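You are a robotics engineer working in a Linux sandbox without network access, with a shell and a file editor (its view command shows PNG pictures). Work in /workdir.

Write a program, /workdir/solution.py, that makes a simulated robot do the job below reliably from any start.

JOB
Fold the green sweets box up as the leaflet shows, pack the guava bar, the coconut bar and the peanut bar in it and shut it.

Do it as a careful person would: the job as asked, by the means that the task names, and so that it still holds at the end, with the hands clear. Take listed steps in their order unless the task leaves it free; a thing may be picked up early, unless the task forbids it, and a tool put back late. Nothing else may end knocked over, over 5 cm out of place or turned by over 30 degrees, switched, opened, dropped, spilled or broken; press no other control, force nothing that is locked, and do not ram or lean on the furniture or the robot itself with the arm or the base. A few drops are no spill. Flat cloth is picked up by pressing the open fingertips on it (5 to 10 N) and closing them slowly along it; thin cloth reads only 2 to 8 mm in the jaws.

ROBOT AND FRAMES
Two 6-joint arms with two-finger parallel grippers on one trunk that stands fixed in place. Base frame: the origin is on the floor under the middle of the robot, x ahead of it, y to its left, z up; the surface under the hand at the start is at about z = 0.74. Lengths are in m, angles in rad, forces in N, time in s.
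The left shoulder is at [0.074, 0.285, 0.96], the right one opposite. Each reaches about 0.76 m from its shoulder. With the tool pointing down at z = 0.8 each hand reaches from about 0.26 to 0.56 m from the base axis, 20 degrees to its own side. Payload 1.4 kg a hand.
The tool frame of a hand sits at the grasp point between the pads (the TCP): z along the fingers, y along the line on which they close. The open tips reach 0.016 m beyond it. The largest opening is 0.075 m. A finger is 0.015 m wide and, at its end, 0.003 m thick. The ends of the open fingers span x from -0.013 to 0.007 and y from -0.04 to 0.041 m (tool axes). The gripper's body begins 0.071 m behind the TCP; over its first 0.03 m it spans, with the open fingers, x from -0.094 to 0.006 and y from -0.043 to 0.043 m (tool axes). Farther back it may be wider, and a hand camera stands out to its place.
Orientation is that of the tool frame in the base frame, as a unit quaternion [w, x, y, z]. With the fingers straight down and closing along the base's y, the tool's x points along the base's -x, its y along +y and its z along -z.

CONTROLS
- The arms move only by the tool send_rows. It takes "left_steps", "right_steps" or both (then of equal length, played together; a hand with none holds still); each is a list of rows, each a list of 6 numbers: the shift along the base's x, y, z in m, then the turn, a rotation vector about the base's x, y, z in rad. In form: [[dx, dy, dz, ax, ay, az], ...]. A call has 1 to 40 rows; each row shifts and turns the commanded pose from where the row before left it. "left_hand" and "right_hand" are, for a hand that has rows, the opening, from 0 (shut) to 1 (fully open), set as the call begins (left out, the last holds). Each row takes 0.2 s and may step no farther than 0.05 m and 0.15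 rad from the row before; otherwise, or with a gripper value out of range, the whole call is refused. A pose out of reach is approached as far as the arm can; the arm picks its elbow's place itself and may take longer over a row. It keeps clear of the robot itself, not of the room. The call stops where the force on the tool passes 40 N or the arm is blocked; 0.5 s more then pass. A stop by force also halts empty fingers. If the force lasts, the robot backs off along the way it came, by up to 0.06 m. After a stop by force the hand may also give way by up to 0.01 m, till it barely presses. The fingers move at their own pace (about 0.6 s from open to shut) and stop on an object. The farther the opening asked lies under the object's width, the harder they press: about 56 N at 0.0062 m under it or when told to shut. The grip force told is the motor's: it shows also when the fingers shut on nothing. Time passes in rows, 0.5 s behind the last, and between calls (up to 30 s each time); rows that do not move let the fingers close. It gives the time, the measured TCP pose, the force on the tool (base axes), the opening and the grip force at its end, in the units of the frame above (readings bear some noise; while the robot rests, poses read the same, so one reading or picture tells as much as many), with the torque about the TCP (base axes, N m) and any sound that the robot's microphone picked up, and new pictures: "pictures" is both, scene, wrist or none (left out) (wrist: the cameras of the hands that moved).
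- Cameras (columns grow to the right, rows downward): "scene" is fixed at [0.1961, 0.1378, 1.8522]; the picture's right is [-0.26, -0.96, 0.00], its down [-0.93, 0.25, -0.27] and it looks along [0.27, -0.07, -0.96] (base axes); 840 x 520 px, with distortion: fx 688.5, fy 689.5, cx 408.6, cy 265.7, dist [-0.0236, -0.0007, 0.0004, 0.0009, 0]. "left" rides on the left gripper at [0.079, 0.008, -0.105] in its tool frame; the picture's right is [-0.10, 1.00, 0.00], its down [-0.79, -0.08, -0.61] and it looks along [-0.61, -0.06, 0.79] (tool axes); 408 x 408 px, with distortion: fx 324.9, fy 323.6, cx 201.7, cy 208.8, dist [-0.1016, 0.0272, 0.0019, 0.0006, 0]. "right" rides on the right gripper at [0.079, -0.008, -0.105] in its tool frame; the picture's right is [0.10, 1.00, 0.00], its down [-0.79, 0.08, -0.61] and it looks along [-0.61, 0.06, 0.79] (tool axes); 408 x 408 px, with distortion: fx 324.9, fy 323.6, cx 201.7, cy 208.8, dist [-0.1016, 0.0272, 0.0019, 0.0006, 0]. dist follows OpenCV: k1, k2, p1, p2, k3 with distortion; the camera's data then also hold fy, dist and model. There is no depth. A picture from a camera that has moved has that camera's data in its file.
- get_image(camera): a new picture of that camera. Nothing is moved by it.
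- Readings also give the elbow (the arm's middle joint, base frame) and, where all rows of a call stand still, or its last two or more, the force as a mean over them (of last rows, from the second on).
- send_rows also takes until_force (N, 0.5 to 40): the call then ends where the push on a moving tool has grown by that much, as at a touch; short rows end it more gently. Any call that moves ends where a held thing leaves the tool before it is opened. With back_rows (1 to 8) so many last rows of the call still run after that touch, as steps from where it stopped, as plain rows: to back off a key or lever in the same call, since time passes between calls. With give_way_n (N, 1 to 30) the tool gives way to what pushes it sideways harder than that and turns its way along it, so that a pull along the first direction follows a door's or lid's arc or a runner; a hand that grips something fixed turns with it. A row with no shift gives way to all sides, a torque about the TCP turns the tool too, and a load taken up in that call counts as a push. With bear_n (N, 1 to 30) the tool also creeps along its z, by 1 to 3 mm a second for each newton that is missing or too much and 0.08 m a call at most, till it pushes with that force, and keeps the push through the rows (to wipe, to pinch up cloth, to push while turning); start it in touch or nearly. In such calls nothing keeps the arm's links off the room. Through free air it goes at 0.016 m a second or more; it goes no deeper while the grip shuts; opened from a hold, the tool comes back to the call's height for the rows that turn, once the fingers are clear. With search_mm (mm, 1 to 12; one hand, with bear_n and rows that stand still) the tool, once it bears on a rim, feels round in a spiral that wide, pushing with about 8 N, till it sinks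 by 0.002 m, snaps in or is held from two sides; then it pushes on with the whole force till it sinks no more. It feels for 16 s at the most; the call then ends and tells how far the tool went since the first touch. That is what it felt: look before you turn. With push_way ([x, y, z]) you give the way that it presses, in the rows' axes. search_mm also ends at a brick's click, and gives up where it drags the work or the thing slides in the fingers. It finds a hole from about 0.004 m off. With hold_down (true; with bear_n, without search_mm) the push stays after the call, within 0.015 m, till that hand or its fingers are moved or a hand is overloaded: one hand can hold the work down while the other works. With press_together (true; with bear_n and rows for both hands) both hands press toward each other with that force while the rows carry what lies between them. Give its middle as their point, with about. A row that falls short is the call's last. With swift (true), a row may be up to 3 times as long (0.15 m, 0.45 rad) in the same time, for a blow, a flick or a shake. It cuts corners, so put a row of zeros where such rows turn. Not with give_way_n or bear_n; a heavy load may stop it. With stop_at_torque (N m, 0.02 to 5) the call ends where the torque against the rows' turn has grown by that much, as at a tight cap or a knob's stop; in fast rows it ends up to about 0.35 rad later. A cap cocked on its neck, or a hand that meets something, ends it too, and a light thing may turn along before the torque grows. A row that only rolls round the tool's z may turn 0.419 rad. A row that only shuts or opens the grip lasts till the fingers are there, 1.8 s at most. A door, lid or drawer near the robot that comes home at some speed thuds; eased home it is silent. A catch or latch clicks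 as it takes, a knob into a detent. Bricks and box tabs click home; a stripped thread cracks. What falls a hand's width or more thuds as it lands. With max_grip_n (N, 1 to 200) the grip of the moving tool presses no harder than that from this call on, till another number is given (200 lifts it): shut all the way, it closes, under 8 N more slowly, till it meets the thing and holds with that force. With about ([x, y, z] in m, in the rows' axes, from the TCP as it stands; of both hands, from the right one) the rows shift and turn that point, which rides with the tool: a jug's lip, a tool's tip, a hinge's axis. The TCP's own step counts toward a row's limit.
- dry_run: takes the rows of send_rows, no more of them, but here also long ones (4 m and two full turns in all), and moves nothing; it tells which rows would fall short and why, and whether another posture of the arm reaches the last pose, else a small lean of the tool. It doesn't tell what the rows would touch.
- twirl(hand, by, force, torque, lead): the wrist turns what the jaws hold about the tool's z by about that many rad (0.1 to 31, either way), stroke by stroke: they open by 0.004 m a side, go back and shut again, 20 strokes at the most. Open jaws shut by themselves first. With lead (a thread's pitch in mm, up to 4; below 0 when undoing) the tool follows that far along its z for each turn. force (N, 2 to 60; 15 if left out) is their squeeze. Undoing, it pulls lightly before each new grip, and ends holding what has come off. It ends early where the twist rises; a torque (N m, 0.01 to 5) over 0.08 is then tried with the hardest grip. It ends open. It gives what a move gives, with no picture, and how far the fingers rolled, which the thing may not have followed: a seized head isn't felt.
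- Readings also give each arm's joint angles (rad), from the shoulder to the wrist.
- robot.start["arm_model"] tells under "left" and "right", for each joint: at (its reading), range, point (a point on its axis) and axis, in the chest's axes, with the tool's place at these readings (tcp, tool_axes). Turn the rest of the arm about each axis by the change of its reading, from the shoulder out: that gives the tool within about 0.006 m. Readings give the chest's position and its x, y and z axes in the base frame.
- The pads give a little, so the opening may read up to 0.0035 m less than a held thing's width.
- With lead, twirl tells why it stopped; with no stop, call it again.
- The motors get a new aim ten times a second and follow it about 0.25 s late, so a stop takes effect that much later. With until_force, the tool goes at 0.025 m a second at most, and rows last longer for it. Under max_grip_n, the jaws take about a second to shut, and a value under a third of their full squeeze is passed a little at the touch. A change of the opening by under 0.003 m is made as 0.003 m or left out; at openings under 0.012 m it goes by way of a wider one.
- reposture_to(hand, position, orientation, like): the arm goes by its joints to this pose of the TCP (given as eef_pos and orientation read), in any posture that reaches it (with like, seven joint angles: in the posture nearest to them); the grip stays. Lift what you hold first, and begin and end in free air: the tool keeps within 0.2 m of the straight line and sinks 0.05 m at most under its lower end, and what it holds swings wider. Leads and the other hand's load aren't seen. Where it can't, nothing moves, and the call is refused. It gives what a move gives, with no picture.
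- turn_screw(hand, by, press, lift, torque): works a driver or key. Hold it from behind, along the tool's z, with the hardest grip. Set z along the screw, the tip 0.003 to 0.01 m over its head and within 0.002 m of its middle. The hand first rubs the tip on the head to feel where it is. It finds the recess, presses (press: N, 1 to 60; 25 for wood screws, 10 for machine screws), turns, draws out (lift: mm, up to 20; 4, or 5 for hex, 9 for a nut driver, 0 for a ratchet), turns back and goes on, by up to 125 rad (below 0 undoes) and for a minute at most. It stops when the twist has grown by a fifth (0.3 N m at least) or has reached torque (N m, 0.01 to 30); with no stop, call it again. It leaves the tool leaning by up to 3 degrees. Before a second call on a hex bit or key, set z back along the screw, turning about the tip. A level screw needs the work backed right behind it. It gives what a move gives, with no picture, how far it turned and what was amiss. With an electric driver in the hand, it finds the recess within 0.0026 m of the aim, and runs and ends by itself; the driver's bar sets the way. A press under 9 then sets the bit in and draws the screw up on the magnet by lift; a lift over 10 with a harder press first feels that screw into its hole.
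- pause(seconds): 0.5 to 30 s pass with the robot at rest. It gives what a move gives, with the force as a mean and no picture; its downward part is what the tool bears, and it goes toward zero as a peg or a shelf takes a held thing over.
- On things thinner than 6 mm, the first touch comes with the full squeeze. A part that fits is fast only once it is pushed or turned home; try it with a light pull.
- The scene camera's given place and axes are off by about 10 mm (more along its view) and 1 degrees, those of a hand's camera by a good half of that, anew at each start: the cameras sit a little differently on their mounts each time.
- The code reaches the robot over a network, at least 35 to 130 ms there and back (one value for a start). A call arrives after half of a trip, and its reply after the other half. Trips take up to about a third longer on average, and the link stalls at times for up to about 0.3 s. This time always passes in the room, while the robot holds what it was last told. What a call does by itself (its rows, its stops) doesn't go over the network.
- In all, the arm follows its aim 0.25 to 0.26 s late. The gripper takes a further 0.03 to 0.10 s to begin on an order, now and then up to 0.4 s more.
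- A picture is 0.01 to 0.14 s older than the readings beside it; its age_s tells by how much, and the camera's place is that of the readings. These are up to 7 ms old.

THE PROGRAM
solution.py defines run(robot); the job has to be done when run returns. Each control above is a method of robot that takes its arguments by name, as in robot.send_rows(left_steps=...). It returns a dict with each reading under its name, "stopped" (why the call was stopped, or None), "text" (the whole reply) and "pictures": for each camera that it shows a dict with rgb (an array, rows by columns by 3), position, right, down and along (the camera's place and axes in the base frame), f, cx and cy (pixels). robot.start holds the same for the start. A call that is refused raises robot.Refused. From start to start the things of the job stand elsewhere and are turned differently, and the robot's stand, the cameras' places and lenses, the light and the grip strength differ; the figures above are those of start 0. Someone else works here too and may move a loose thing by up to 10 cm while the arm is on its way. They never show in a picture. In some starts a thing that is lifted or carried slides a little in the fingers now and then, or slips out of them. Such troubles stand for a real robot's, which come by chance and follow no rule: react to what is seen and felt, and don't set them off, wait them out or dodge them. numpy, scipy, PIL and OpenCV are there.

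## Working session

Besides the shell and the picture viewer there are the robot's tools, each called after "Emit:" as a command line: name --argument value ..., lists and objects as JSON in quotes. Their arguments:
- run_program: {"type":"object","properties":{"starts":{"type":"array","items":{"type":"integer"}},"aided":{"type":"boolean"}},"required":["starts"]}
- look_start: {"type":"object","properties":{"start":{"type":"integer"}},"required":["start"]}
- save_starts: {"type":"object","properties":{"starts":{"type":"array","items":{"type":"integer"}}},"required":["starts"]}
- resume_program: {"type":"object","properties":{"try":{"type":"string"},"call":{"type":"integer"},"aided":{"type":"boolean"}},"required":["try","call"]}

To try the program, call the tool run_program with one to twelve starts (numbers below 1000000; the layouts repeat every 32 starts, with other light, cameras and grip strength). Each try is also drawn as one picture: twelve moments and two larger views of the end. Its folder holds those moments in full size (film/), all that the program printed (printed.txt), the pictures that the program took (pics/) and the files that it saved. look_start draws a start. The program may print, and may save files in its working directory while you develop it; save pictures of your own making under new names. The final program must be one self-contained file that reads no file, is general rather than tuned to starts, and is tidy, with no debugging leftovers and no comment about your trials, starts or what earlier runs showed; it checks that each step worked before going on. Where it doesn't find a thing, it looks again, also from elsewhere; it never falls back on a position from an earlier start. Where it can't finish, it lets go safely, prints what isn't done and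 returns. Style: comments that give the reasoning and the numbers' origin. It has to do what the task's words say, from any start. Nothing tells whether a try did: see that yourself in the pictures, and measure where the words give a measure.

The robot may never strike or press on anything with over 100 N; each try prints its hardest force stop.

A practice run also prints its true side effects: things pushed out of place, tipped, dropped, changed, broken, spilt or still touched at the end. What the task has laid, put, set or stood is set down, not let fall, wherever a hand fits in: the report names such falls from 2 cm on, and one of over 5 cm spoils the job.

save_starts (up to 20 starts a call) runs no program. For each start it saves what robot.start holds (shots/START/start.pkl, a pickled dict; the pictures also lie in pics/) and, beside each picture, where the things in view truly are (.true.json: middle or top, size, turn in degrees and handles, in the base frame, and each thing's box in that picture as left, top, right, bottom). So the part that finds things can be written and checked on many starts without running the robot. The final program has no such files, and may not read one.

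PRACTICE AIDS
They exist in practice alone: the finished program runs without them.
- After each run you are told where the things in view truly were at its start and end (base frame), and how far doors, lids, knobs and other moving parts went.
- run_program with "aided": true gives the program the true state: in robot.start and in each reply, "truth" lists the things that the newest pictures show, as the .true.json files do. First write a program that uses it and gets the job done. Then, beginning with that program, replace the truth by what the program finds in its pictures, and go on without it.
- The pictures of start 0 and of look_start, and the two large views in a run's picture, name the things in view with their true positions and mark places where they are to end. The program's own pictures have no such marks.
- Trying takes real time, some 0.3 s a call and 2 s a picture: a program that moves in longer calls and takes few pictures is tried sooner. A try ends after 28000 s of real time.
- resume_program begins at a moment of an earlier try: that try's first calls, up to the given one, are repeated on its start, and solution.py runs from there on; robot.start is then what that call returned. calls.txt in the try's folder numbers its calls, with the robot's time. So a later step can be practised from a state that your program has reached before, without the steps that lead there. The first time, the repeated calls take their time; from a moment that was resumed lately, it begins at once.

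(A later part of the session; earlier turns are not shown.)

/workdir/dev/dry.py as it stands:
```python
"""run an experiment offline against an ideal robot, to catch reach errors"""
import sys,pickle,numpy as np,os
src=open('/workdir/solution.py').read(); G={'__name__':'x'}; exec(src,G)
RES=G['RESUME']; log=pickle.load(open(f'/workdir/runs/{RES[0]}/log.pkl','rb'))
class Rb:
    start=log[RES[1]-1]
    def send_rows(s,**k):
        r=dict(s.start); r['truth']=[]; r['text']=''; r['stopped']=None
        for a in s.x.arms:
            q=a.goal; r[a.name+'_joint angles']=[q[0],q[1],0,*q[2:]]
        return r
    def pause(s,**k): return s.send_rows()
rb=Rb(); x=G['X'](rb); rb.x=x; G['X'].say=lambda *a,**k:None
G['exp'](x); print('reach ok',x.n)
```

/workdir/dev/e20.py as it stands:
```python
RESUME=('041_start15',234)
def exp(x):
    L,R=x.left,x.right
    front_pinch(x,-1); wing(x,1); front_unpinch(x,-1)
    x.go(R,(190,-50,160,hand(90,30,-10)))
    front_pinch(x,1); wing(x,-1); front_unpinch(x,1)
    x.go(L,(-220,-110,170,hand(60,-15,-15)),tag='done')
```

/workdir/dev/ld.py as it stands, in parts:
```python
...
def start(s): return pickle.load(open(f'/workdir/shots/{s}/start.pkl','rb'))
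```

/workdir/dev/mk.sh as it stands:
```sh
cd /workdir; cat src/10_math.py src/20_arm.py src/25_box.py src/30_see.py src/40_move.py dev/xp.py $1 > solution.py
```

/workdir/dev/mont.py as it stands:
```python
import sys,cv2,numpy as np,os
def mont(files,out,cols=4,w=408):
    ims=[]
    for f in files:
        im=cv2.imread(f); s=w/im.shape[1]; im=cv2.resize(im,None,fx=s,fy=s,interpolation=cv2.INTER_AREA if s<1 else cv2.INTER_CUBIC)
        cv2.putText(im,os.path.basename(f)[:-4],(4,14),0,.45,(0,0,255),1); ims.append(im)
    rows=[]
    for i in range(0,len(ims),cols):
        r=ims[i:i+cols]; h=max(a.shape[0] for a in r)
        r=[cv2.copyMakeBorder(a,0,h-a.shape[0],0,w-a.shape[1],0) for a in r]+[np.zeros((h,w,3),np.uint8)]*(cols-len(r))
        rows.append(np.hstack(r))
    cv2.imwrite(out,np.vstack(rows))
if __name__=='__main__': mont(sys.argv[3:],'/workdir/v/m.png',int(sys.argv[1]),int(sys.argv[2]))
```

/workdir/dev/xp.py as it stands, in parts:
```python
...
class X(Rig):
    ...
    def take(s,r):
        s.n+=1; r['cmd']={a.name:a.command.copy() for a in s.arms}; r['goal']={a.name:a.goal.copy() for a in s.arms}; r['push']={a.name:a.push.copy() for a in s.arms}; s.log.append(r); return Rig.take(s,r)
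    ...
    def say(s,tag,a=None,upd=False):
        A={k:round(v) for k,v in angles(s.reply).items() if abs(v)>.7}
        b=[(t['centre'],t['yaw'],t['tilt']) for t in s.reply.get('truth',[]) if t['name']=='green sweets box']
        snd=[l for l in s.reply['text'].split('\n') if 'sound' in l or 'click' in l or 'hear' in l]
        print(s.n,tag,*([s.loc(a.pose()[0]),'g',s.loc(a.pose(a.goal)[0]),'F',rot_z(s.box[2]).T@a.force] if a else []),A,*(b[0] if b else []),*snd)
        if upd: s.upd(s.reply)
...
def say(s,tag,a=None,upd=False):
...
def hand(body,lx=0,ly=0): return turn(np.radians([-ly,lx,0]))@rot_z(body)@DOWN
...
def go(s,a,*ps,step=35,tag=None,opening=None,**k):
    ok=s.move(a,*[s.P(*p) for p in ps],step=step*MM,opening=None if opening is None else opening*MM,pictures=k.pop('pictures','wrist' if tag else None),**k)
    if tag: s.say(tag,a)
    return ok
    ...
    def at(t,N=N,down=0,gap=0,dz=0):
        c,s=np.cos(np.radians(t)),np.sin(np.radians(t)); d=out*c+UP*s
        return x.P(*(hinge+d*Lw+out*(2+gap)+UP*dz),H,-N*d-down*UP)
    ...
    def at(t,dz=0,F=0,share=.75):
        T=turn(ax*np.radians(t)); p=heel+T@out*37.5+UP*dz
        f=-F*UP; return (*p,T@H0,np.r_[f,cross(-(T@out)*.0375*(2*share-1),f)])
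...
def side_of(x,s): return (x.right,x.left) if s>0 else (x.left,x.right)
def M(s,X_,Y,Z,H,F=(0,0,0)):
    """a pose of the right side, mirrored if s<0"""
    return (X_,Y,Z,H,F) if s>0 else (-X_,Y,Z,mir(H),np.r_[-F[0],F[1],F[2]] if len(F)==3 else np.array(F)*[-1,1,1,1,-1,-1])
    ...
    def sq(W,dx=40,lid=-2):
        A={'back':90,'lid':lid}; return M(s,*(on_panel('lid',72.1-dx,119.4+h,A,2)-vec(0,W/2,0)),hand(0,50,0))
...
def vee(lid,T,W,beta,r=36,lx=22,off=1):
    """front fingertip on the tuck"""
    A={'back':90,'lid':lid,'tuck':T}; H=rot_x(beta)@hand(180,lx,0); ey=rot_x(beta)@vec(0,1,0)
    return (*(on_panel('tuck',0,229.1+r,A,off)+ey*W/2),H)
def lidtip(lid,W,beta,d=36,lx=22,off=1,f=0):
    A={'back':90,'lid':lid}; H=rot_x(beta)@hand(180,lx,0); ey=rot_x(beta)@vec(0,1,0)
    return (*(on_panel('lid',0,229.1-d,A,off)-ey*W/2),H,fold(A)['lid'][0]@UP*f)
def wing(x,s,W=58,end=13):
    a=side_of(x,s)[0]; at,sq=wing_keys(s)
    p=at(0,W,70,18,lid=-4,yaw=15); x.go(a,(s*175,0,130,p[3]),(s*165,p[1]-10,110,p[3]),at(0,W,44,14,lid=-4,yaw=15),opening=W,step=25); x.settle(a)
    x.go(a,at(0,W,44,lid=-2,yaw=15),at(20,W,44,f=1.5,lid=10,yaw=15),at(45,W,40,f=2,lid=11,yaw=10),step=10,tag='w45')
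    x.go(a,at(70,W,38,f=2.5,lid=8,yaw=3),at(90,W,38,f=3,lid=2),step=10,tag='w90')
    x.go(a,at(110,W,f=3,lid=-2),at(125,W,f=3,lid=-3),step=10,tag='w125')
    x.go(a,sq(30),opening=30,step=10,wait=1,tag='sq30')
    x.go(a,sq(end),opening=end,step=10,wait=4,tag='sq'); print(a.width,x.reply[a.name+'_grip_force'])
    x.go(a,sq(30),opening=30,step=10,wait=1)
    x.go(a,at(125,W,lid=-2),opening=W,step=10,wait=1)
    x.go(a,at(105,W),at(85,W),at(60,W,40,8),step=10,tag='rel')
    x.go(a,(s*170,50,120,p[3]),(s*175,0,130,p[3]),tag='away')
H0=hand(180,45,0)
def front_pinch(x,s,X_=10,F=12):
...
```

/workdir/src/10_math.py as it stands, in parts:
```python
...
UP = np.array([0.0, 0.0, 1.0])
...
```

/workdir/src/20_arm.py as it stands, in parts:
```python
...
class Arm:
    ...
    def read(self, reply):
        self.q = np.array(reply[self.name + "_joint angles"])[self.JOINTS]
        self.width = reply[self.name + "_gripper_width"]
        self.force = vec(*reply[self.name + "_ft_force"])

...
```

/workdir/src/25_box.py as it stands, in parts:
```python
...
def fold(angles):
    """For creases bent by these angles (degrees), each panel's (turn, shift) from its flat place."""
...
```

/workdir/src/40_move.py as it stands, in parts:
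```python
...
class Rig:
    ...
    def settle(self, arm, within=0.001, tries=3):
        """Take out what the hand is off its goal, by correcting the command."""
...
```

View /workdir/v/m.png

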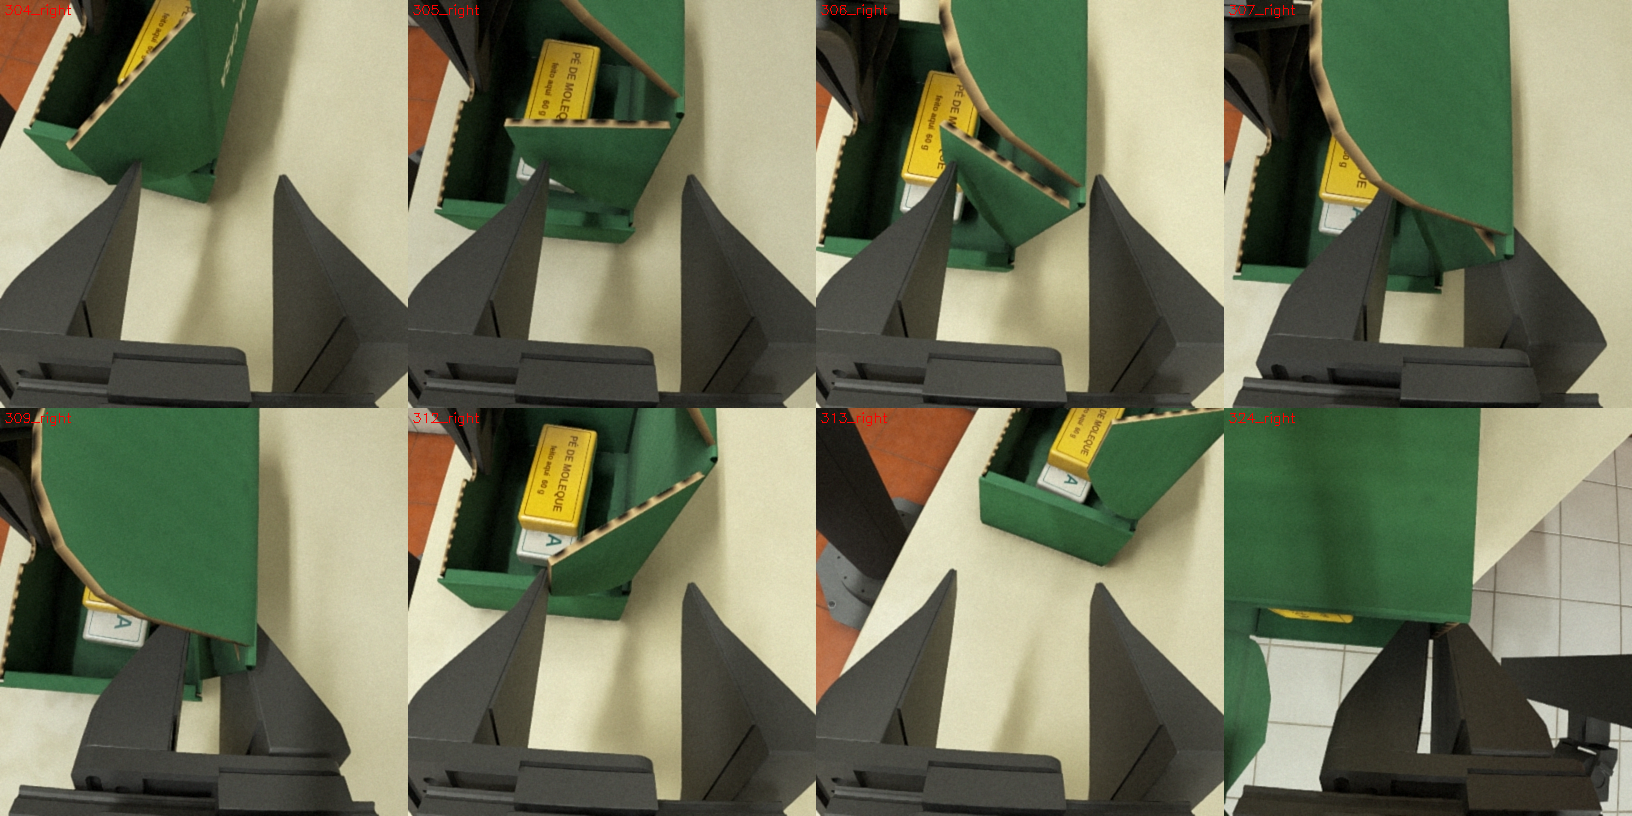

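```bash
cd /workdir; python - <<'E'
s=open('dev/xp.py').read()
a=s.index('    x.go(a,at(70,W,38'); b=s.index('H0=hand(180')
s=s[:a]+'''    x.go(a,at(70,W,37,f=2.5,lid=6,yaw=3),at(90,W,35,f=2.5,lid=0),at(110,W,35,f=2.5,lid=-3),at(125,W,36,f=2.5,lid=-4),step=10,tag='w125')
    x.go(a,sq(30),opening=30,step=10,wait=1)
    x.go(a,sq(end),opening=end,step=10,wait=4,tag='sq'); print(a.width,x.reply[a.name+'_grip_force'])
    x.go(a,sq(28),opening=28,step=10,wait=1)
    x.go(a,sq(28,10),sq(28,-20),step=8,tag='rel')
    x.go(a,(s*170,50,130,p[3]),(s*175,0,130,p[3]),tag='away')
'''+s[b:]
s+='''
def shut(x,s=1):
    a=side_of(x,s)[0]
    def v(l,T,W,b,r=38,f=0,dz=0):
        p=vee(l,T,W,b,r); A={'back':90,'lid':l,'tuck':T}
        return M(s,p[0],p[1],p[2]+dz,p[3],fold(A)['tuck'][0]@UP*f)
    p=v(0,40,60,15,40,dz=25)
    x.go(a,(s*170,0,200,p[3]),(s*120,p[1],p[2],p[3]),p,opening=60,step=25); x.settle(a)
    x.go(a,v(0,45,60,12,40),v(8,65,60,10,40,2),step=8,tag='t65')
    x.go(a,v(15,82,60,8,38,3),v(22,98,60,5,36,3),step=8,tag='t98')
    x.go(a,v(30,113,44,5,34,2),opening=44,step=8,tag='t113')
    x.go(a,v(32,113,40,5,34),opening=40,step=8,tag='vee'); print(a.width,x.reply[a.name+'_grip_force'])
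    x.go(a,v(42,113,40,11,34),v(52,113,40,20,34),step=8,tag='l52')
    x.go(a,v(60,113,40,27,34),v(67,113,40,33,34),step=6,tag='l67')
    def t(l,W,b,f=2): return M(s,*lidtip(l,W,b,f=f))
    x.go(a,t(69,50,20),opening=50,step=6,tag='open')
    x.go(a,t(78,60,8),opening=60,step=6,tag='l78')
    x.go(a,t(90,60,0),t(90,60,0,8),step=6,tag='home')
    x.go(a,t(90,60,0,0),t(84,60,0,0),t(70,60,0,0),step=4,tag='up')
    x.go(a,(s*40,-60,140,p[3]),(s*200,-60,160,hand(90+s*30,s*15,-15)),tag='away')
    x.take(x.robot.pause(seconds=10)); x.take(x.robot.send_rows(left_steps=[[0]*6],right_steps=[[0]*6],pictures='both')); x.say('end')
'''
open('dev/xp.py','w').write(s)
E
echo "    shut(x)" >> dev/e20.py; sh dev/mk.sh dev/e20.py; python dev/dry.py 2>&1 | tail -2
```

```text
0.0539 0.1
reach ok 280
```

Emit:
resume_program --try "041_start15" --call 234 --aided true

```text
start 15: the program ran to its end; ended at 623 s after 59 calls; force stops 0; side effects: none; picture: runs/045_start15/film.png
truly, at the start (base frame, m): green sweets box middle [0.458, -0.019, 0.741], turned -160.0 degrees; guava bar middle [0.429, 0.255, 0.748], turned -56.0 degrees; green sweets box inside top [0.459, -0.022, 0.743], turned -160.0 degrees; coconut bar middle [0.465, -0.351, 0.748], turned -177.0 degrees; peanut bar middle [0.536, 0.236, 0.748], turned -78.0 degrees; green sweets box right inner wall middle [0.285, -0.083, 0.741], turned to -0.0 degrees (shut 90.0, open 0.0); green sweets box right wall top middle [0.317, -0.071, 0.741], turned to -0.0 degrees (shut 90.0, open 0.0); green sweets box right outer wall middle [0.35, -0.059, 0.741], turned to -0.0 degrees (shut 90.0, open 0.0); green sweets box right back ear middle [0.39, -0.136, 0.741], turned to 0.0 degrees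 (shut 90.0, open 0.0); green sweets box right lid wing middle [0.429, -0.216, 0.741], turned to 0.0 degrees (shut 90.0, open 0.0); green sweets box right front ear middle [0.329, 0.026, 0.741], turned to -0.0 degrees (shut 90.0, open 0.0); green sweets box back wall middle [0.489, -0.101, 0.741], turned to -0.0 degrees (shut 90.0, open 0.0); green sweets box lid middle [0.519, -0.182, 0.741], turned to -0.0 degrees (shut 90.0, open 0.0); green sweets box front wall middle [0.427, 0.064, 0.741], turned to 0.0 degrees (shut 90.0, open 0.0); green sweets box tuck flap middle [0.547, -0.26, 0.741], turned to -0.0 degrees (shut 90.0, open 0.0); green sweets box left back ear middle [0.586, -0.063, 0.741], turned to 0.0 degrees (shut 90.0, open 0.0)
truly, at the end (base frame, m): green sweets box middle [0.409, -0.032, 0.741], turned -89.0 degrees; green sweets box right wall top middle [0.41, -0.112, 0.804], turned to 92.5 degrees (shut 90.0, open 0.0); green sweets box right outer wall middle [0.41, -0.116, 0.773], turned to 89.6 degrees (shut 90.0, open 0.0); green sweets box right lid wing middle [0.411, -0.104, 0.779], turned to 89.0 degrees (shut 90.0, open 0.0); green sweets box right inner wall middle [0.41, -0.108, 0.773], turned to 86.8 degrees (shut 90.0, open 0.0); green sweets box left wall top middle [0.409, 0.048, 0.805], turned to 82.1 degrees (shut 90.0, open 0.0); green sweets box left outer wall middle [0.409, 0.051, 0.773], turned to 89.6 degrees (shut 90.0, open 0.0); green sweets box lid middle [0.41, -0.032, 0.802], turned to 91.2 degrees (shut 90.0, open 0.0); green sweets box left inner wall middle [0.409, 0.044, 0.774], turned to 97.2 degrees (shut 90.0, open 0.0); green sweets box left lid wing middle [0.41, 0.04, 0.779], turned to 89.1 degrees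 (shut 90.0, open 0.0); green sweets box front wall middle [0.352, -0.033, 0.773], turned to 89.2 degrees (shut 90.0, open 0.0); green sweets box tuck flap middle [0.355, -0.033, 0.772], turned to 88.4 degrees (shut 90.0, open 0.0); green sweets box back wall middle [0.465, -0.032, 0.773], turned to 91.2 degrees (shut 90.0, open 0.0)
truly, parts that move: green sweets box right inner wall turns from 90 (shut) to 0 (open) degrees: -0 at the start, -0 to 86.8 on the way, 86.8 at the end; green sweets box right wall top turns from 90 (shut) to 0 (open) degrees: -0 at the start, -0 to 92.9 on the way, 92.5 at the end; green sweets box right outer wall turns from 90 (shut) to 0 (open) degrees: -0 at the start, -0 to 89.6 on the way, 89.6 at the end; green sweets box right back ear turns from 90 (shut) to 0 (open) degrees: 0 at the start, 0 to 89.5 on the way, 89.5 at the end; green sweets box right lid wing turns from 90 (shut) to 0 (open) degrees: 0 at the start, 0 to 166.1 on the way, 89 at the end; green sweets box right front ear turns from 90 (shut) to 0 (open) degrees: -0 at the start, -0 to 89.5 on the way, 89.5 at the end; green sweets box back wall turns from 90 (shut) to 0 (open) degrees: -0 at the start, -0 to 91.2 on the way, 91.2 at the end; green sweets box lid turns from 90 (shut) to 0 (open) degrees: -0 at the start, -4.1 to 91.2 on the way, 91.2 at the end
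W125 T45 
249 sq 37,55,116 g 32,55,116 F 2,-3,1 B90 F90 L-2 LO90 LT82 RI87 RO90 RT93 RW166 T45 
0.0127 0.8
251 rel 93,47,115 g 92,48,116 F -1,-2,1 B90 F90 LBE90 LFE90 LI97 LO90 LT82 RI87 RO90 RT93 RW88 
252 away 175,-2,128 g 175,-0,130 F 1,4,-2 B90 F90 LI97 LO90 LT82 RI87 RO90 RT93 RW88 
255 free -200,-61,162 g -200,-60,160 F -0,-1,-1 B90 LI97 LO90 LT82 RI87 RO90 RT93 RW88 T45 
263 pinch 15,-58,38 g 10,-57,42 F -1,-1,14 B90 F90 LI97 LO90 LT82 RI87 RO90 RT93 RW88 T45 BOX -0 -2 -0 y-1 t0
267 w45 -101,50,108 g -99,51,111 F -3,4,-2 B91 F91 L7 LI97 LO90 LT82 LW40 RFE90 RI87 RO90 RT93 RW88 BOX 0 0 1 y1 t0
268 w125 -55,60,120 g -55,57,118 F -3,-3,0 B90 F90 L-3 LBE90 LI97 LO90 LT82 LW126 RI87 RO90 RT93 T45 BOX 0 0 -0 y1 t0
270 sq -36,55,114 g -32,55,116 F -0,-4,1 B90 F90 L-3 LBE90 LI97 LO90 LT82 LW166 RI87 RO90 RT93 T45 BOX 0 0 -0 y1 t0
0.0128 0.3
272 rel -91,46,114 g -92,48,116 F 1,2,-1 B90 F90 LI97 LO90 LT82 LW89 RBE90 RFE90 RI87 RO90 RT93 BOX -0 -1 -0 y1 t0
273 away -175,1,131 g -175,-0,130 F -0,3,0 B90 F90 LI97 LO90 LT82 LW89 RI87 RO90 RT93 RW88 T45 BOX 0 0 -0 y1 t0
276 free 201,-60,158 g 200,-60,160 F -1,-2,-1 B90 F90 LI97 LO90 LT82 LW89 RI87 RO90 RT92 RW88 T45 BOX 0 0 -0 y1 t0
277 done -221,-111,172 g -220,-110,170 F 1,1,1 F90 LI97 LO90 LT82 LW89 RI87 RO90 RT92 RW88 T45 
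281 t65 1,30,189 g -0,33,192 F -2,4,2 B91 F90 L10 LO90 LT82 LW89 RI87 RO90 RT92 RW88 T68 
282 t98 2,21,156 g -0,13,153 F -0,-0,4 B91 F90 L17 LO90 LT82 LW89 RI87 RO90 RT92 RW88 T105 
283 t113 -0,12,146 g 0,1,136 F -1,2,2 B91 F90 L16 LI97 LT82 LW89 RI87 RO90 RT92 RW88 T117 
284 vee -1,8,144 g -0,-3,133 F 1,4,2 B91 F90 L17 LI97 LT82 LW89 RI87 RO90 RT92 RW88 T117 
0.0402 3.1
stopped: stopped in row 3 (right hand): the held thing left the tool; the commanded pose is now the measured one []
285 l52 -0,3,141 g -0,3,141 F 1,-0,2 B91 F90 L22 LI97 LT82 LW89 RI87 RO90 RT92 RW88 T118 
286 l67 -3,-22,100 g 0,-30,84 F -0,1,2 F90 L52 LFE90 LI97 LT82 LW89 RI87 RO90 RT92 RW88 T124 
287 open -2,-31,90 g -0,-35,84 F 2,-2,4 B91 F89 L62 LFE90 LT82 LW89 RI87 RO90 RT92 RW88 T105 
288 l78 -3,-40,79 g -0,-45,78 F -0,-1,2 B91 F89 L75 LO90 LT82 LW89 RI87 RO90 RT92 RW89 T101 
289 home -1,-42,64 g -0,-47,67 F 0,-2,6 F89 L91 LFE90 LI97 LT82 LW89 RI87 RO90 RT92 RW89 T88 
290 up -1,-44,89 g 0,-42,92 F 0,-1,-1 F89 L91 LI97 LO90 LT82 LW89 RI87 RO90 RT92 RW89 T88 
291 away 199,-61,161 g 200,-60,160 F -1,-3,-2 F89 L91 LI97 LO90 LT82 LW89 RI87 RO90 RT92 RW89 T88 
293 end B91 F89 L91 LI97 LO90 LT82 LW89 RI87 RO90 RT92 RW89 T88
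```

View /workdir/runs/045_start15/film.png

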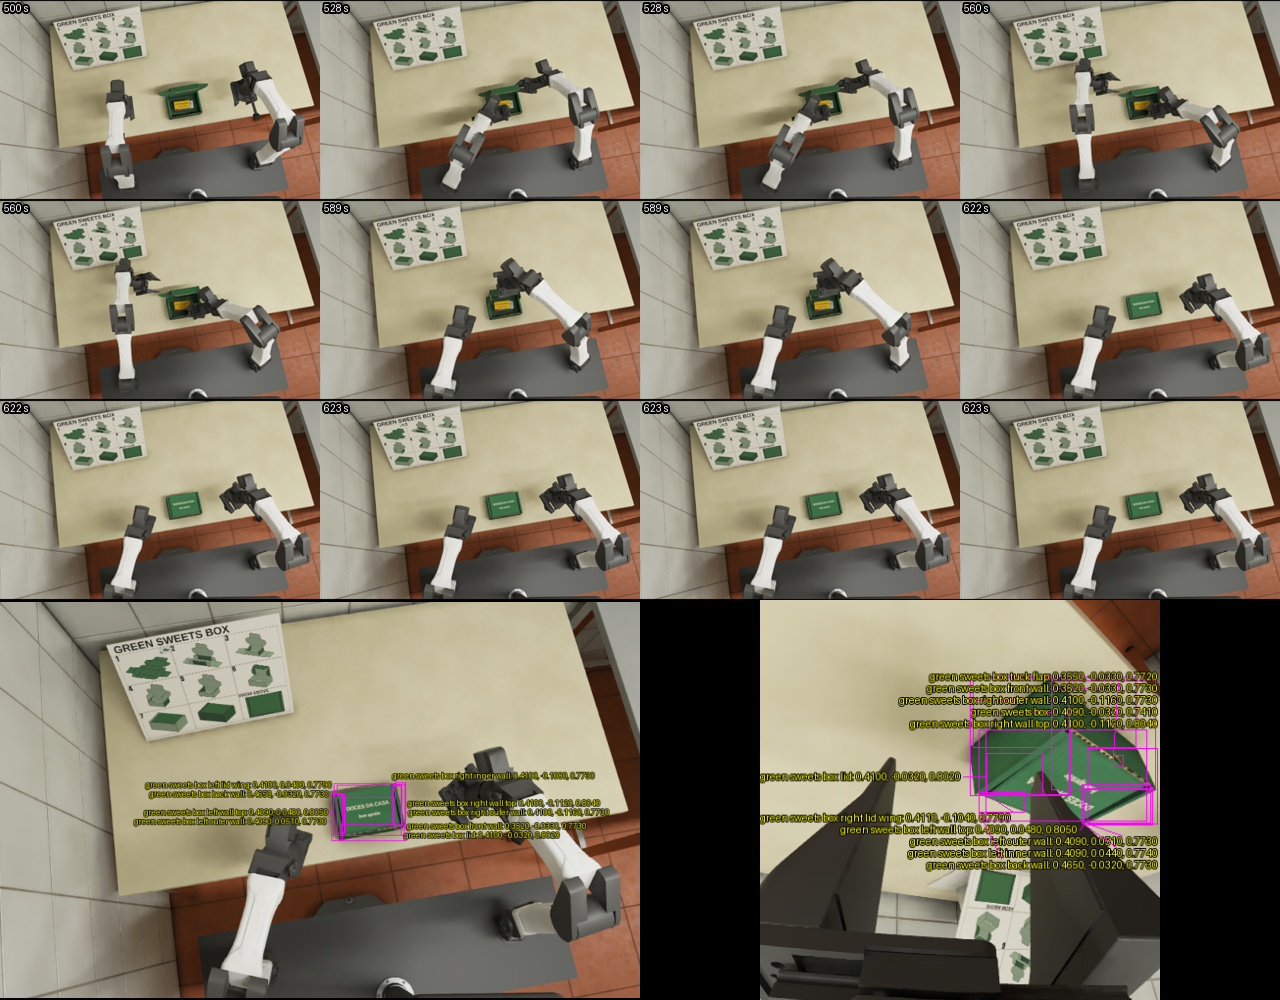

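```bash
cd /workdir; python - <<'E'
import pickle
log=pickle.load(open('runs/045_start15/log.pkl','rb'))
for i,r in enumerate(log):
    if r.get('heard'): print(i+1,r['heard'])
print(log[284]['text'][:900])
E
python dev/mont.py 5 330 $(ls runs/045_start15/pics/*right.png | tail -12) $(ls runs/045_start15/pics/*left.png | tail -1)
```

```text
138 click, click
171 click, click
t: 598.5
left_eef_pos: [0.2928, 0.1911, 0.9248]
left_orientation: [0.157, 0.265, 0.948, -0.078]
left_ft_force: [0.2, -0.8, -0.1]
left_moment: [0.03, -0.01, 0.0]
left_gripper_width: 0.0278
left_grip_force: 0.1
left_joint angles: [0.386, -0.176, 0.0, 2.204, 0.784, 1.452, -0.14]
left_elbow: [0.035, 0.31, 1.22]
right_eef_pos: [0.4116, -0.0449, 0.8879]
right_orientation: [-0.193, 0.708, -0.675, -0.084]
right_ft_force: [0.0, -1.3, 2.0]
right_moment: [-0.01, 0.07, 0.0]
right_gripper_width: 0.0398
right_grip_force: 0.8
right_joint angles: [0.62, 0.438, 0.0, 1.669, 0.679, 1.335, -0.958]
right_elbow: [0.167, -0.2232, 1.199]
right joints allow a turn about the tool's z of: [3.142, -1.047]
chest position: [0.0002, -0.0001, 0.96]
chest axes: [[1.0, 0.0, 0.0], [0.0, 1.0, 0.0], [0.0, 0.0, 1.0]]
stopped in row 3 (right hand): the held thing left the tool; the commanded pose is now the measured one
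```

View /workdir/v/m.png

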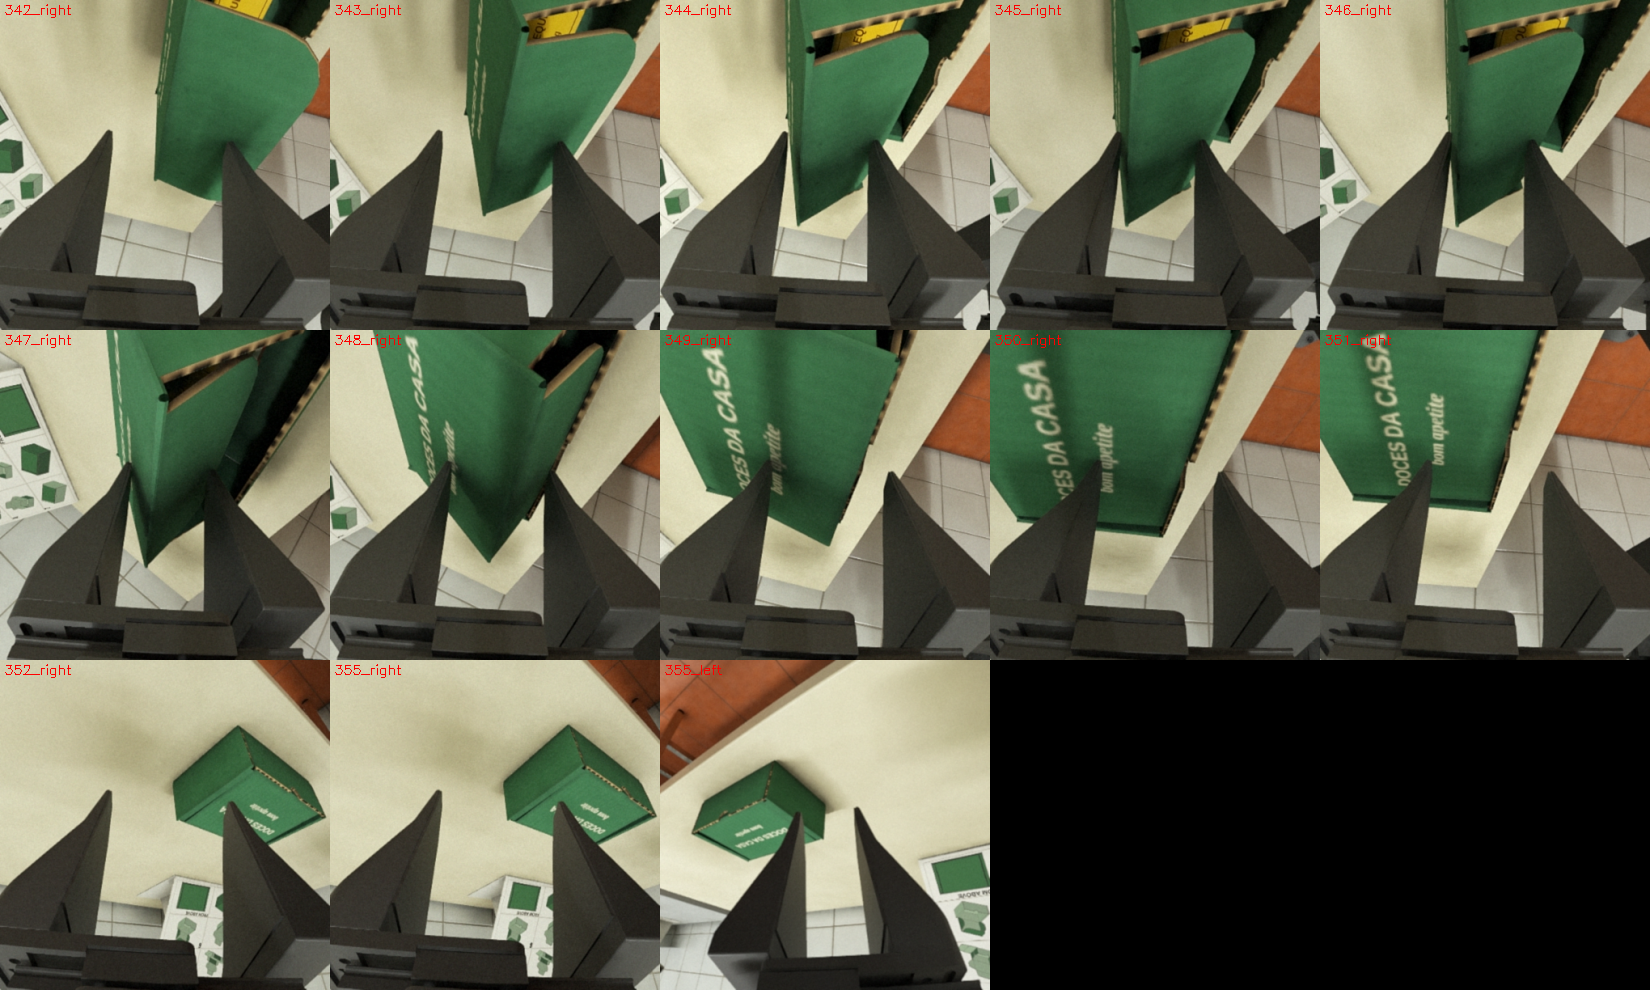

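```bash
cd /workdir; ls runs | tr '\n' ' '; echo; cat dev/tcal.py dev/ld.py; cat dev/e2.py | head -40; python dev/mont.py 4 420 shots/{1,3,5,7,9,11,13,14,21,23,26,29}/pics/000_scene.png
```

```text
003_start17 004_start15 004_start17 004_start30 005_start17 006_start17 007_start17 008_start17 009_start17 010_start17 011_start17 012_start17 013_start17 014_start17 015_start17 016_start17 017_start17 018_start17 019_start17 020_start17 021_start17 022_start17 023_start17 024_start17 025_start15 026_start15 027_start15 028_start15 029_start15 030_start15 031_start15 032_start15 033_start15 034_start15 035_start15 036_start15 037_start15 038_start15 039_start15 040_start15 041_start15 042_start15 043_start15 044_start15 045_start15 
import pickle,time,sys
exec(''.join(open(f'/workdir/src/{n}.py').read() for n in ('10_math','20_arm','30_see')))
np.set_printoptions(suppress=True,precision=2,linewidth=200)
for s in map(int,sys.argv[1:]):
    L=pickle.load(open(f'runs/004_start{s}/log.pkl','rb')); arms=[Arm(h,L[0]) for h in HANDS]
    b=L[0]['truth'][0]; blank=vec(*b['centre'][:2],b['yaw']); o=vec(*blank[:2],TABLE); B=rot_z(blank[2])
    views=[]; tips={}; t=time.time()
    for a in arms:
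        P=[]
        for r in L:
            p=r.get('pictures',{}).get(a.name)
            if p is None: continue
            P.append(p); a.read(r); c=a.camera(); F=fit_flat(p,(B.T@(c[0]-o),B.T@c[1]))
            if F: views.append((a,a.q,p,*F))
        tips[a.name]=find_fingertips(P)
    t1=time.time()
    print(s,len(views),blank.tolist(),[np.round(v,4).tolist() for v in calibrate(arms,views,tips,blank)],t1-t,time.time()-t1)
    for a in arms: print(a.name,tips[a.name].ravel(),a.mount[:3]*1e3,np.degrees(a.mount[3:]),np.degrees(a.offset),a.sag*1e3)
    print({a.name:[np.round(v,5).tolist() for v in (a.mount,a.offset,a.sag)] for a in arms})
import pickle,time,sys,re,glob,json
exec(''.join(open(f'/workdir/src/{n}.py').read() for n in ('10_math','20_arm','25_box','30_see')))
np.set_printoptions(suppress=True,precision=2,linewidth=200)
def start(s): return pickle.load(open(f'/workdir/shots/{s}/start.pkl','rb'))
def run(robot):
    m=Mini(robot); rng=np.random.default_rng(1)
    b=robot.start['truth'][0]; c=A(b['centre'])
    m.go(left=(A([.33,.3,1.0]),DOWN),right=(A([.33,-.3,1.0]),DOWN),pics='both')
    for h,sg in (('right',-1),('left',1)):
        for i in range(16):
            yaw=-sg*rng.uniform(-30,110); tilt=rng.uniform(-25,20); roll=rng.uniform(-30,30); z=rng.uniform(.8,.95)
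            R=Rz(yaw)@Ry(tilt)@Rx(roll)@DOWN
            p=A([rng.uniform(.3,.42),sg*rng.uniform(-.0,.14),z])
            m.go(**{h:(p,R)},pics='wrist',still=1,say=True)
        m.go(**{h:(A([.33,sg*.3,1.0]),DOWN)})
    m.save()
```

View /workdir/v/m.png

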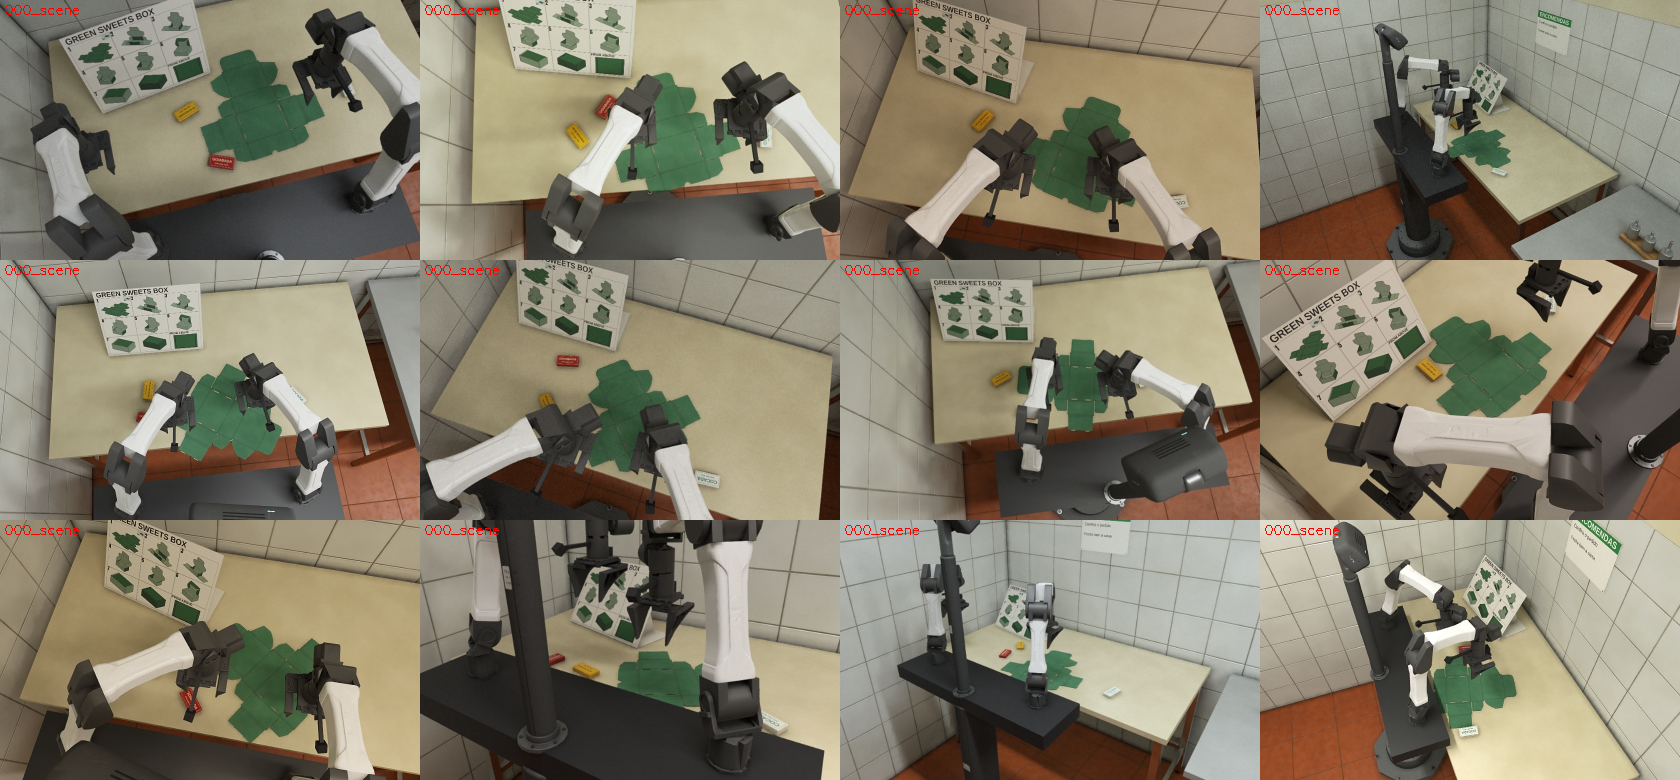

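```bash
cd /workdir; python - <<'E'
import json,pickle,numpy as np
np.set_printoptions(suppress=True,precision=2)
names=set()
for s in range(32):
    T={}
    for c in ('scene','left','right'):
        for t in json.load(open(f'shots/{s}/pics/000_{c}.true.json'))['things']: T[t['name']]=t; names.add(t['name'])
    S=pickle.load(open(f'shots/{s}/start.pkl','rb'))
    f=lambda n:('%5.2f %5.2f %4.0f'%(*T[n]['centre'][:2],T[n]['yaw'])) if n in T else ' '*16
    print('%2d'%s,f('green sweets box'),'|',f('guava bar'),'|',f('peanut bar'),'|',f('coconut bar'),'|',np.array(S['left_eef_pos']),np.array(S['right_eef_pos']),S['left_orientation'][2],S['right_orientation'][2])
print([n for n in names if not n.startswith('green sweets box ')])
E
```

```text
 0  0.43 -0.18 -154 |  0.35  0.14   18 |  0.50  0.09   39 |  0.34 -0.40   85 | [0.27 0.03 0.98] [ 0.28 -0.18  1.01] 1.0 1.0
 1  0.40 -0.12  -85 |  0.29  0.05 -112 |  0.49  0.13  110 |  0.46 -0.45 -177 | [0.29 0.41 0.95] [ 0.36 -0.24  0.98] 1.0 1.0
 2  0.42 -0.10  175 |  0.30  0.11   88 |  0.41  0.20  -57 |  0.38 -0.43  -35 | [0.27 0.04 0.99] [ 0.31 -0.24  0.95] 1.0 1.0
 3  0.32 -0.06  -79 |  0.50  0.18  -38 |  0.40  0.28 -146 |  0.35 -0.36   -8 | [0.32 0.1  0.95] [ 0.3  -0.16  1.  ] 1.0 1.0
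 4  0.33 -0.02 -141 |  0.33  0.27   27 |  0.57  0.13  167 |  0.36 -0.38   83 | [0.31 0.12 0.95] [ 0.3  -0.14  0.99] 1.0 1.0
 5  0.46 -0.02 -104 |  0.35  0.37  133 |  0.59  0.34  -29 |  0.39 -0.35  106 | [0.29 0.17 1.  ] [ 0.32 -0.09  0.95] 1.0 1.0
 6  0.50  0.04  132 |  0.51  0.46   69 |  0.41  0.33  137 |  0.39 -0.28 -115 | [0.31 0.24 1.  ] [ 0.32 -0.09  0.95] 1.0 1.0
 7  0.46 -0.01 -175 |  0.47  0.41  133 |  0.45  0.23   89 |  0.42 -0.35  -59 | [0.29 0.16 1.01] [ 0.3  -0.13  0.95] 1.0 1.0
 8  0.32 -0.02 -106 |  0.27  0.22  150 |  0.47  0.20  -86 |  0.28 -0.31   89 | [0.36 0.17 0.95] [ 0.3  -0.15  1.02] 1.0 1.0
 9  0.44 -0.03  146 |  0.42  0.25 -108 |  0.55  0.23  171 |  0.46 -0.38 -145 | [0.32 0.11 0.95] [ 0.36 -0.16  0.95] 1.0 1.0
10  0.44 -0.08 -175 |  0.33  0.28  139 |  0.46  0.11   64 |  0.33 -0.36 -125 | [0.27 0.06 0.98] [ 0.37 -0.2   0.95] 1.0 1.0
11  0.49 -0.06  -48 |  0.66  0.29  -75 |  0.47  0.30 -136 |  0.39 -0.32   95 | [0.25 0.1  1.01] [ 0.31 -0.12  0.95] 1.0 1.0
12  0.49 -0.06 -134 |  0.31  0.07  107 |  0.43  0.28 -124 |  0.40 -0.42  130 | [0.26 0.06 1.  ] [ 0.28 -0.17  1.02] 1.0 1.0
13  0.44  0.04  -11 |  0.33  0.29   75 |  0.50  0.39  114 |  0.40 -0.25  -81 | [0.34 0.21 0.95] [ 0.27 -0.04  0.98] 1.0 1.0
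14  0.42 -0.03 -101 |                  |  0.60  0.10   -7 |  0.44 -0.41  122 | [0.28 0.44 0.98] [ 0.35 -0.18  0.95] 1.0 1.0
15  0.46 -0.02 -160 |  0.43  0.26  -56 |  0.54  0.24  -78 |  0.47 -0.35 -177 | [0.32 0.53 0.95] [ 0.31 -0.13  0.98] 1.0 1.0
16  0.44  0.01  156 |  0.39  0.41   40 |  0.42  0.28 -117 |  0.44 -0.36   33 | [0.28 0.18 1.02] [ 0.32 -0.08  0.95] 1.0 1.0
17  0.40 -0.02  -77 |  0.41  0.34 -132 |  0.53  0.28  -89 |  0.39 -0.31   76 | [0.3  0.55 0.95] [ 0.26 -0.09  1.02] 1.0 1.0
18  0.48  0.06 -156 |  0.49  0.38 -170 |  0.46  0.25 -132 |  0.43 -0.30  -72 | [0.32 0.23 1.01] [ 0.27 -0.04  0.95] 1.0 1.0
19  0.38  0.03 -168 |  0.24  0.18  176 |  0.38  0.28   40 |  0.35 -0.38   84 | [0.33 0.22 1.  ] [ 0.3  -0.14  0.98] 1.0 1.0
20  0.44 -0.07 -145 |  0.40  0.28  142 |  0.65  0.16  -88 |  0.44 -0.36  152 | [0.26 0.09 1.02] [ 0.34 -0.2   0.95] 1.0 1.0
21  0.40 -0.27  -36 |  0.29  0.03 -142 |  0.39  0.19 -109 |  0.43 -0.47  173 | [ 0.27 -0.01  0.98] [ 0.26 -0.29  0.95] 1.0 1.0
22  0.45  0.08  170 |  0.45  0.25  -19 |  0.46  0.42  161 |  0.56 -0.20  164 | [0.27 0.58 0.95] [ 0.27 -0.06  0.95] 1.0 1.0
23  0.42  0.00 -149 |  0.36  0.37  167 |  0.36  0.22   78 |  0.37 -0.32   66 | [0.3  0.15 1.02] [ 0.27 -0.06  0.95] 1.0 1.0
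24  0.45 -0.04 -147 |  0.33  0.25   72 |  0.52  0.35    8 |  0.29 -0.35  122 | [0.3  0.15 1.02] [ 0.31 -0.13  0.99] 1.0 1.0
25  0.47 -0.08  154 |  0.49  0.38  -41 |  0.47  0.24  170 |  0.60 -0.36 -114 | [0.3  0.14 1.02] [ 0.3  -0.13  0.95] 1.0 1.0
26  0.42 -0.05  -79 |  0.48  0.25   17 |  0.61  0.25 -141 |  0.47 -0.43  -12 | [0.27 0.46 0.99] [ 0.3  -0.14  0.98] 1.0 1.0
27  0.48 -0.03  164 |  0.42  0.27   74 |  0.59  0.25   51 |  0.41 -0.36  -17 | [0.35 0.18 0.95] [ 0.31 -0.13  0.95] 1.0 1.0
28  0.48 -0.08 -162 |  0.37  0.34  146 |  0.40  0.14   73 |  0.48 -0.41   12 | [0.36 0.17 0.95] [ 0.3  -0.15  0.98] 1.0 1.0
29  0.30 -0.14 -105 |  0.43  0.09  -13 |                  |  0.27 -0.38  171 | [0.27 0.03 0.95] [ 0.32 -0.24  1.  ] 1.0 1.0
30  0.43  0.00 -106 |  0.46  0.32  105 |  0.61  0.17  -13 |  0.39 -0.43 -174 | [0.26 0.47 1.01] [ 0.3  -0.14  1.01] 1.0 1.0
31  0.40 -0.05 -100 |  0.30  0.31 -119 |  0.45  0.21  -44 |  0.34 -0.37  -72 | [0.31 0.12 0.99] [ 0.31 -0.14  1.02] 1.0 1.0
['peanut bar', 'guava bar', 'coconut bar', 'green sweets box']
```

```bash
cd /workdir; python - <<'E'
import json
J=json.load(open('shots/15/pics/000_scene.true.json'))
print({k:v for k,v in J.items() if k!='things'})
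for t in J['things'][:6]: print(t)
E
python - <<'E'
import pickle,cv2
S=pickle.load(open('/workdir/shots/21/start.pkl','rb')); print([k for k in S]); print(S['text'][:300])
im=cv2.imread('/workdir/shots/14/pics/000_scene.png')[20:420,0:450]; cv2.imwrite('/workdir/v/m.png',cv2.resize(im,None,fx=2.2,fy=2.2,interpolation=cv2.INTER_CUBIC))
E
```

```text
{'time_s': 0.0}
{'name': 'green sweets box', 'centre': [0.458, -0.019, 0.741], 'size': [0.166, 0.113, 0.003], 'yaw': -160.0, 'tilt': 0, 'foot_top_z': [0.74, 0.743], 'box': [425, 211, 514, 305]}
{'name': 'guava bar', 'centre': [0.429, 0.255, 0.748], 'size': [0.085, 0.042, 0.017], 'yaw': -56.0, 'tilt': 0, 'foot_top_z': [0.74, 0.757], 'box': [319, 270, 363, 313]}
{'name': 'green sweets box inside', 'top': [0.459, -0.022, 0.743], 'size': [0.122, 0.086], 'yaw': -160.0}
{'name': 'coconut bar', 'centre': [0.465, -0.351, 0.748], 'size': [0.085, 0.042, 0.017], 'yaw': -177.0, 'tilt': 0, 'foot_top_z': [0.74, 0.757], 'box': [609, 206, 640, 245]}
{'name': 'peanut bar', 'centre': [0.536, 0.236, 0.748], 'size': [0.085, 0.042, 0.017], 'yaw': -78.0, 'tilt': 0, 'foot_top_z': [0.74, 0.757], 'box': [320, 224, 365, 257]}
{'name': 'green sweets box right inner wall', 'centre': [0.285, -0.083, 0.741], 'handles': [[0.263, -0.091, 0.741]], 'moves': 'turns', 'axis': [-0.35, 0.94, 0.0], 'pivot': [0.314, -0.072, 0.741], 'now': -0.0, 'shut_open': [90.0, 0.0], 'box': [485, 308, 546, 359]}
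['stopped', 'text', 't', 'left_eef_pos', 'left_orientation', 'left_ft_force', 'left_moment', 'left_gripper_width', 'left_grip_force', 'left_joint angles', 'left_elbow', 'right_eef_pos', 'right_orientation', 'right_ft_force', 'right_moment', 'right_gripper_width', 'right_grip_force', 'right_joint angles', 'right_elbow', 'chest position', 'chest axes', 'pictures', 'arm_model']
t: 0.0
left_eef_pos: [0.2724, -0.009, 0.9837]
left_orientation: [0.001, 0.002, 1.0, -0.004]
left_ft_force: [0.0, -0.1, 0.3]
left_moment: [-0.02, 0.01, 0.02]
left_gripper_width: 0.075
left_grip_force: 0.1
left_joint angles: [0.876, 0.515, 0.0, 1.161, 1.459, 1.567, 0.873]
left_elbow: [0.156, 0.1851, 1
```

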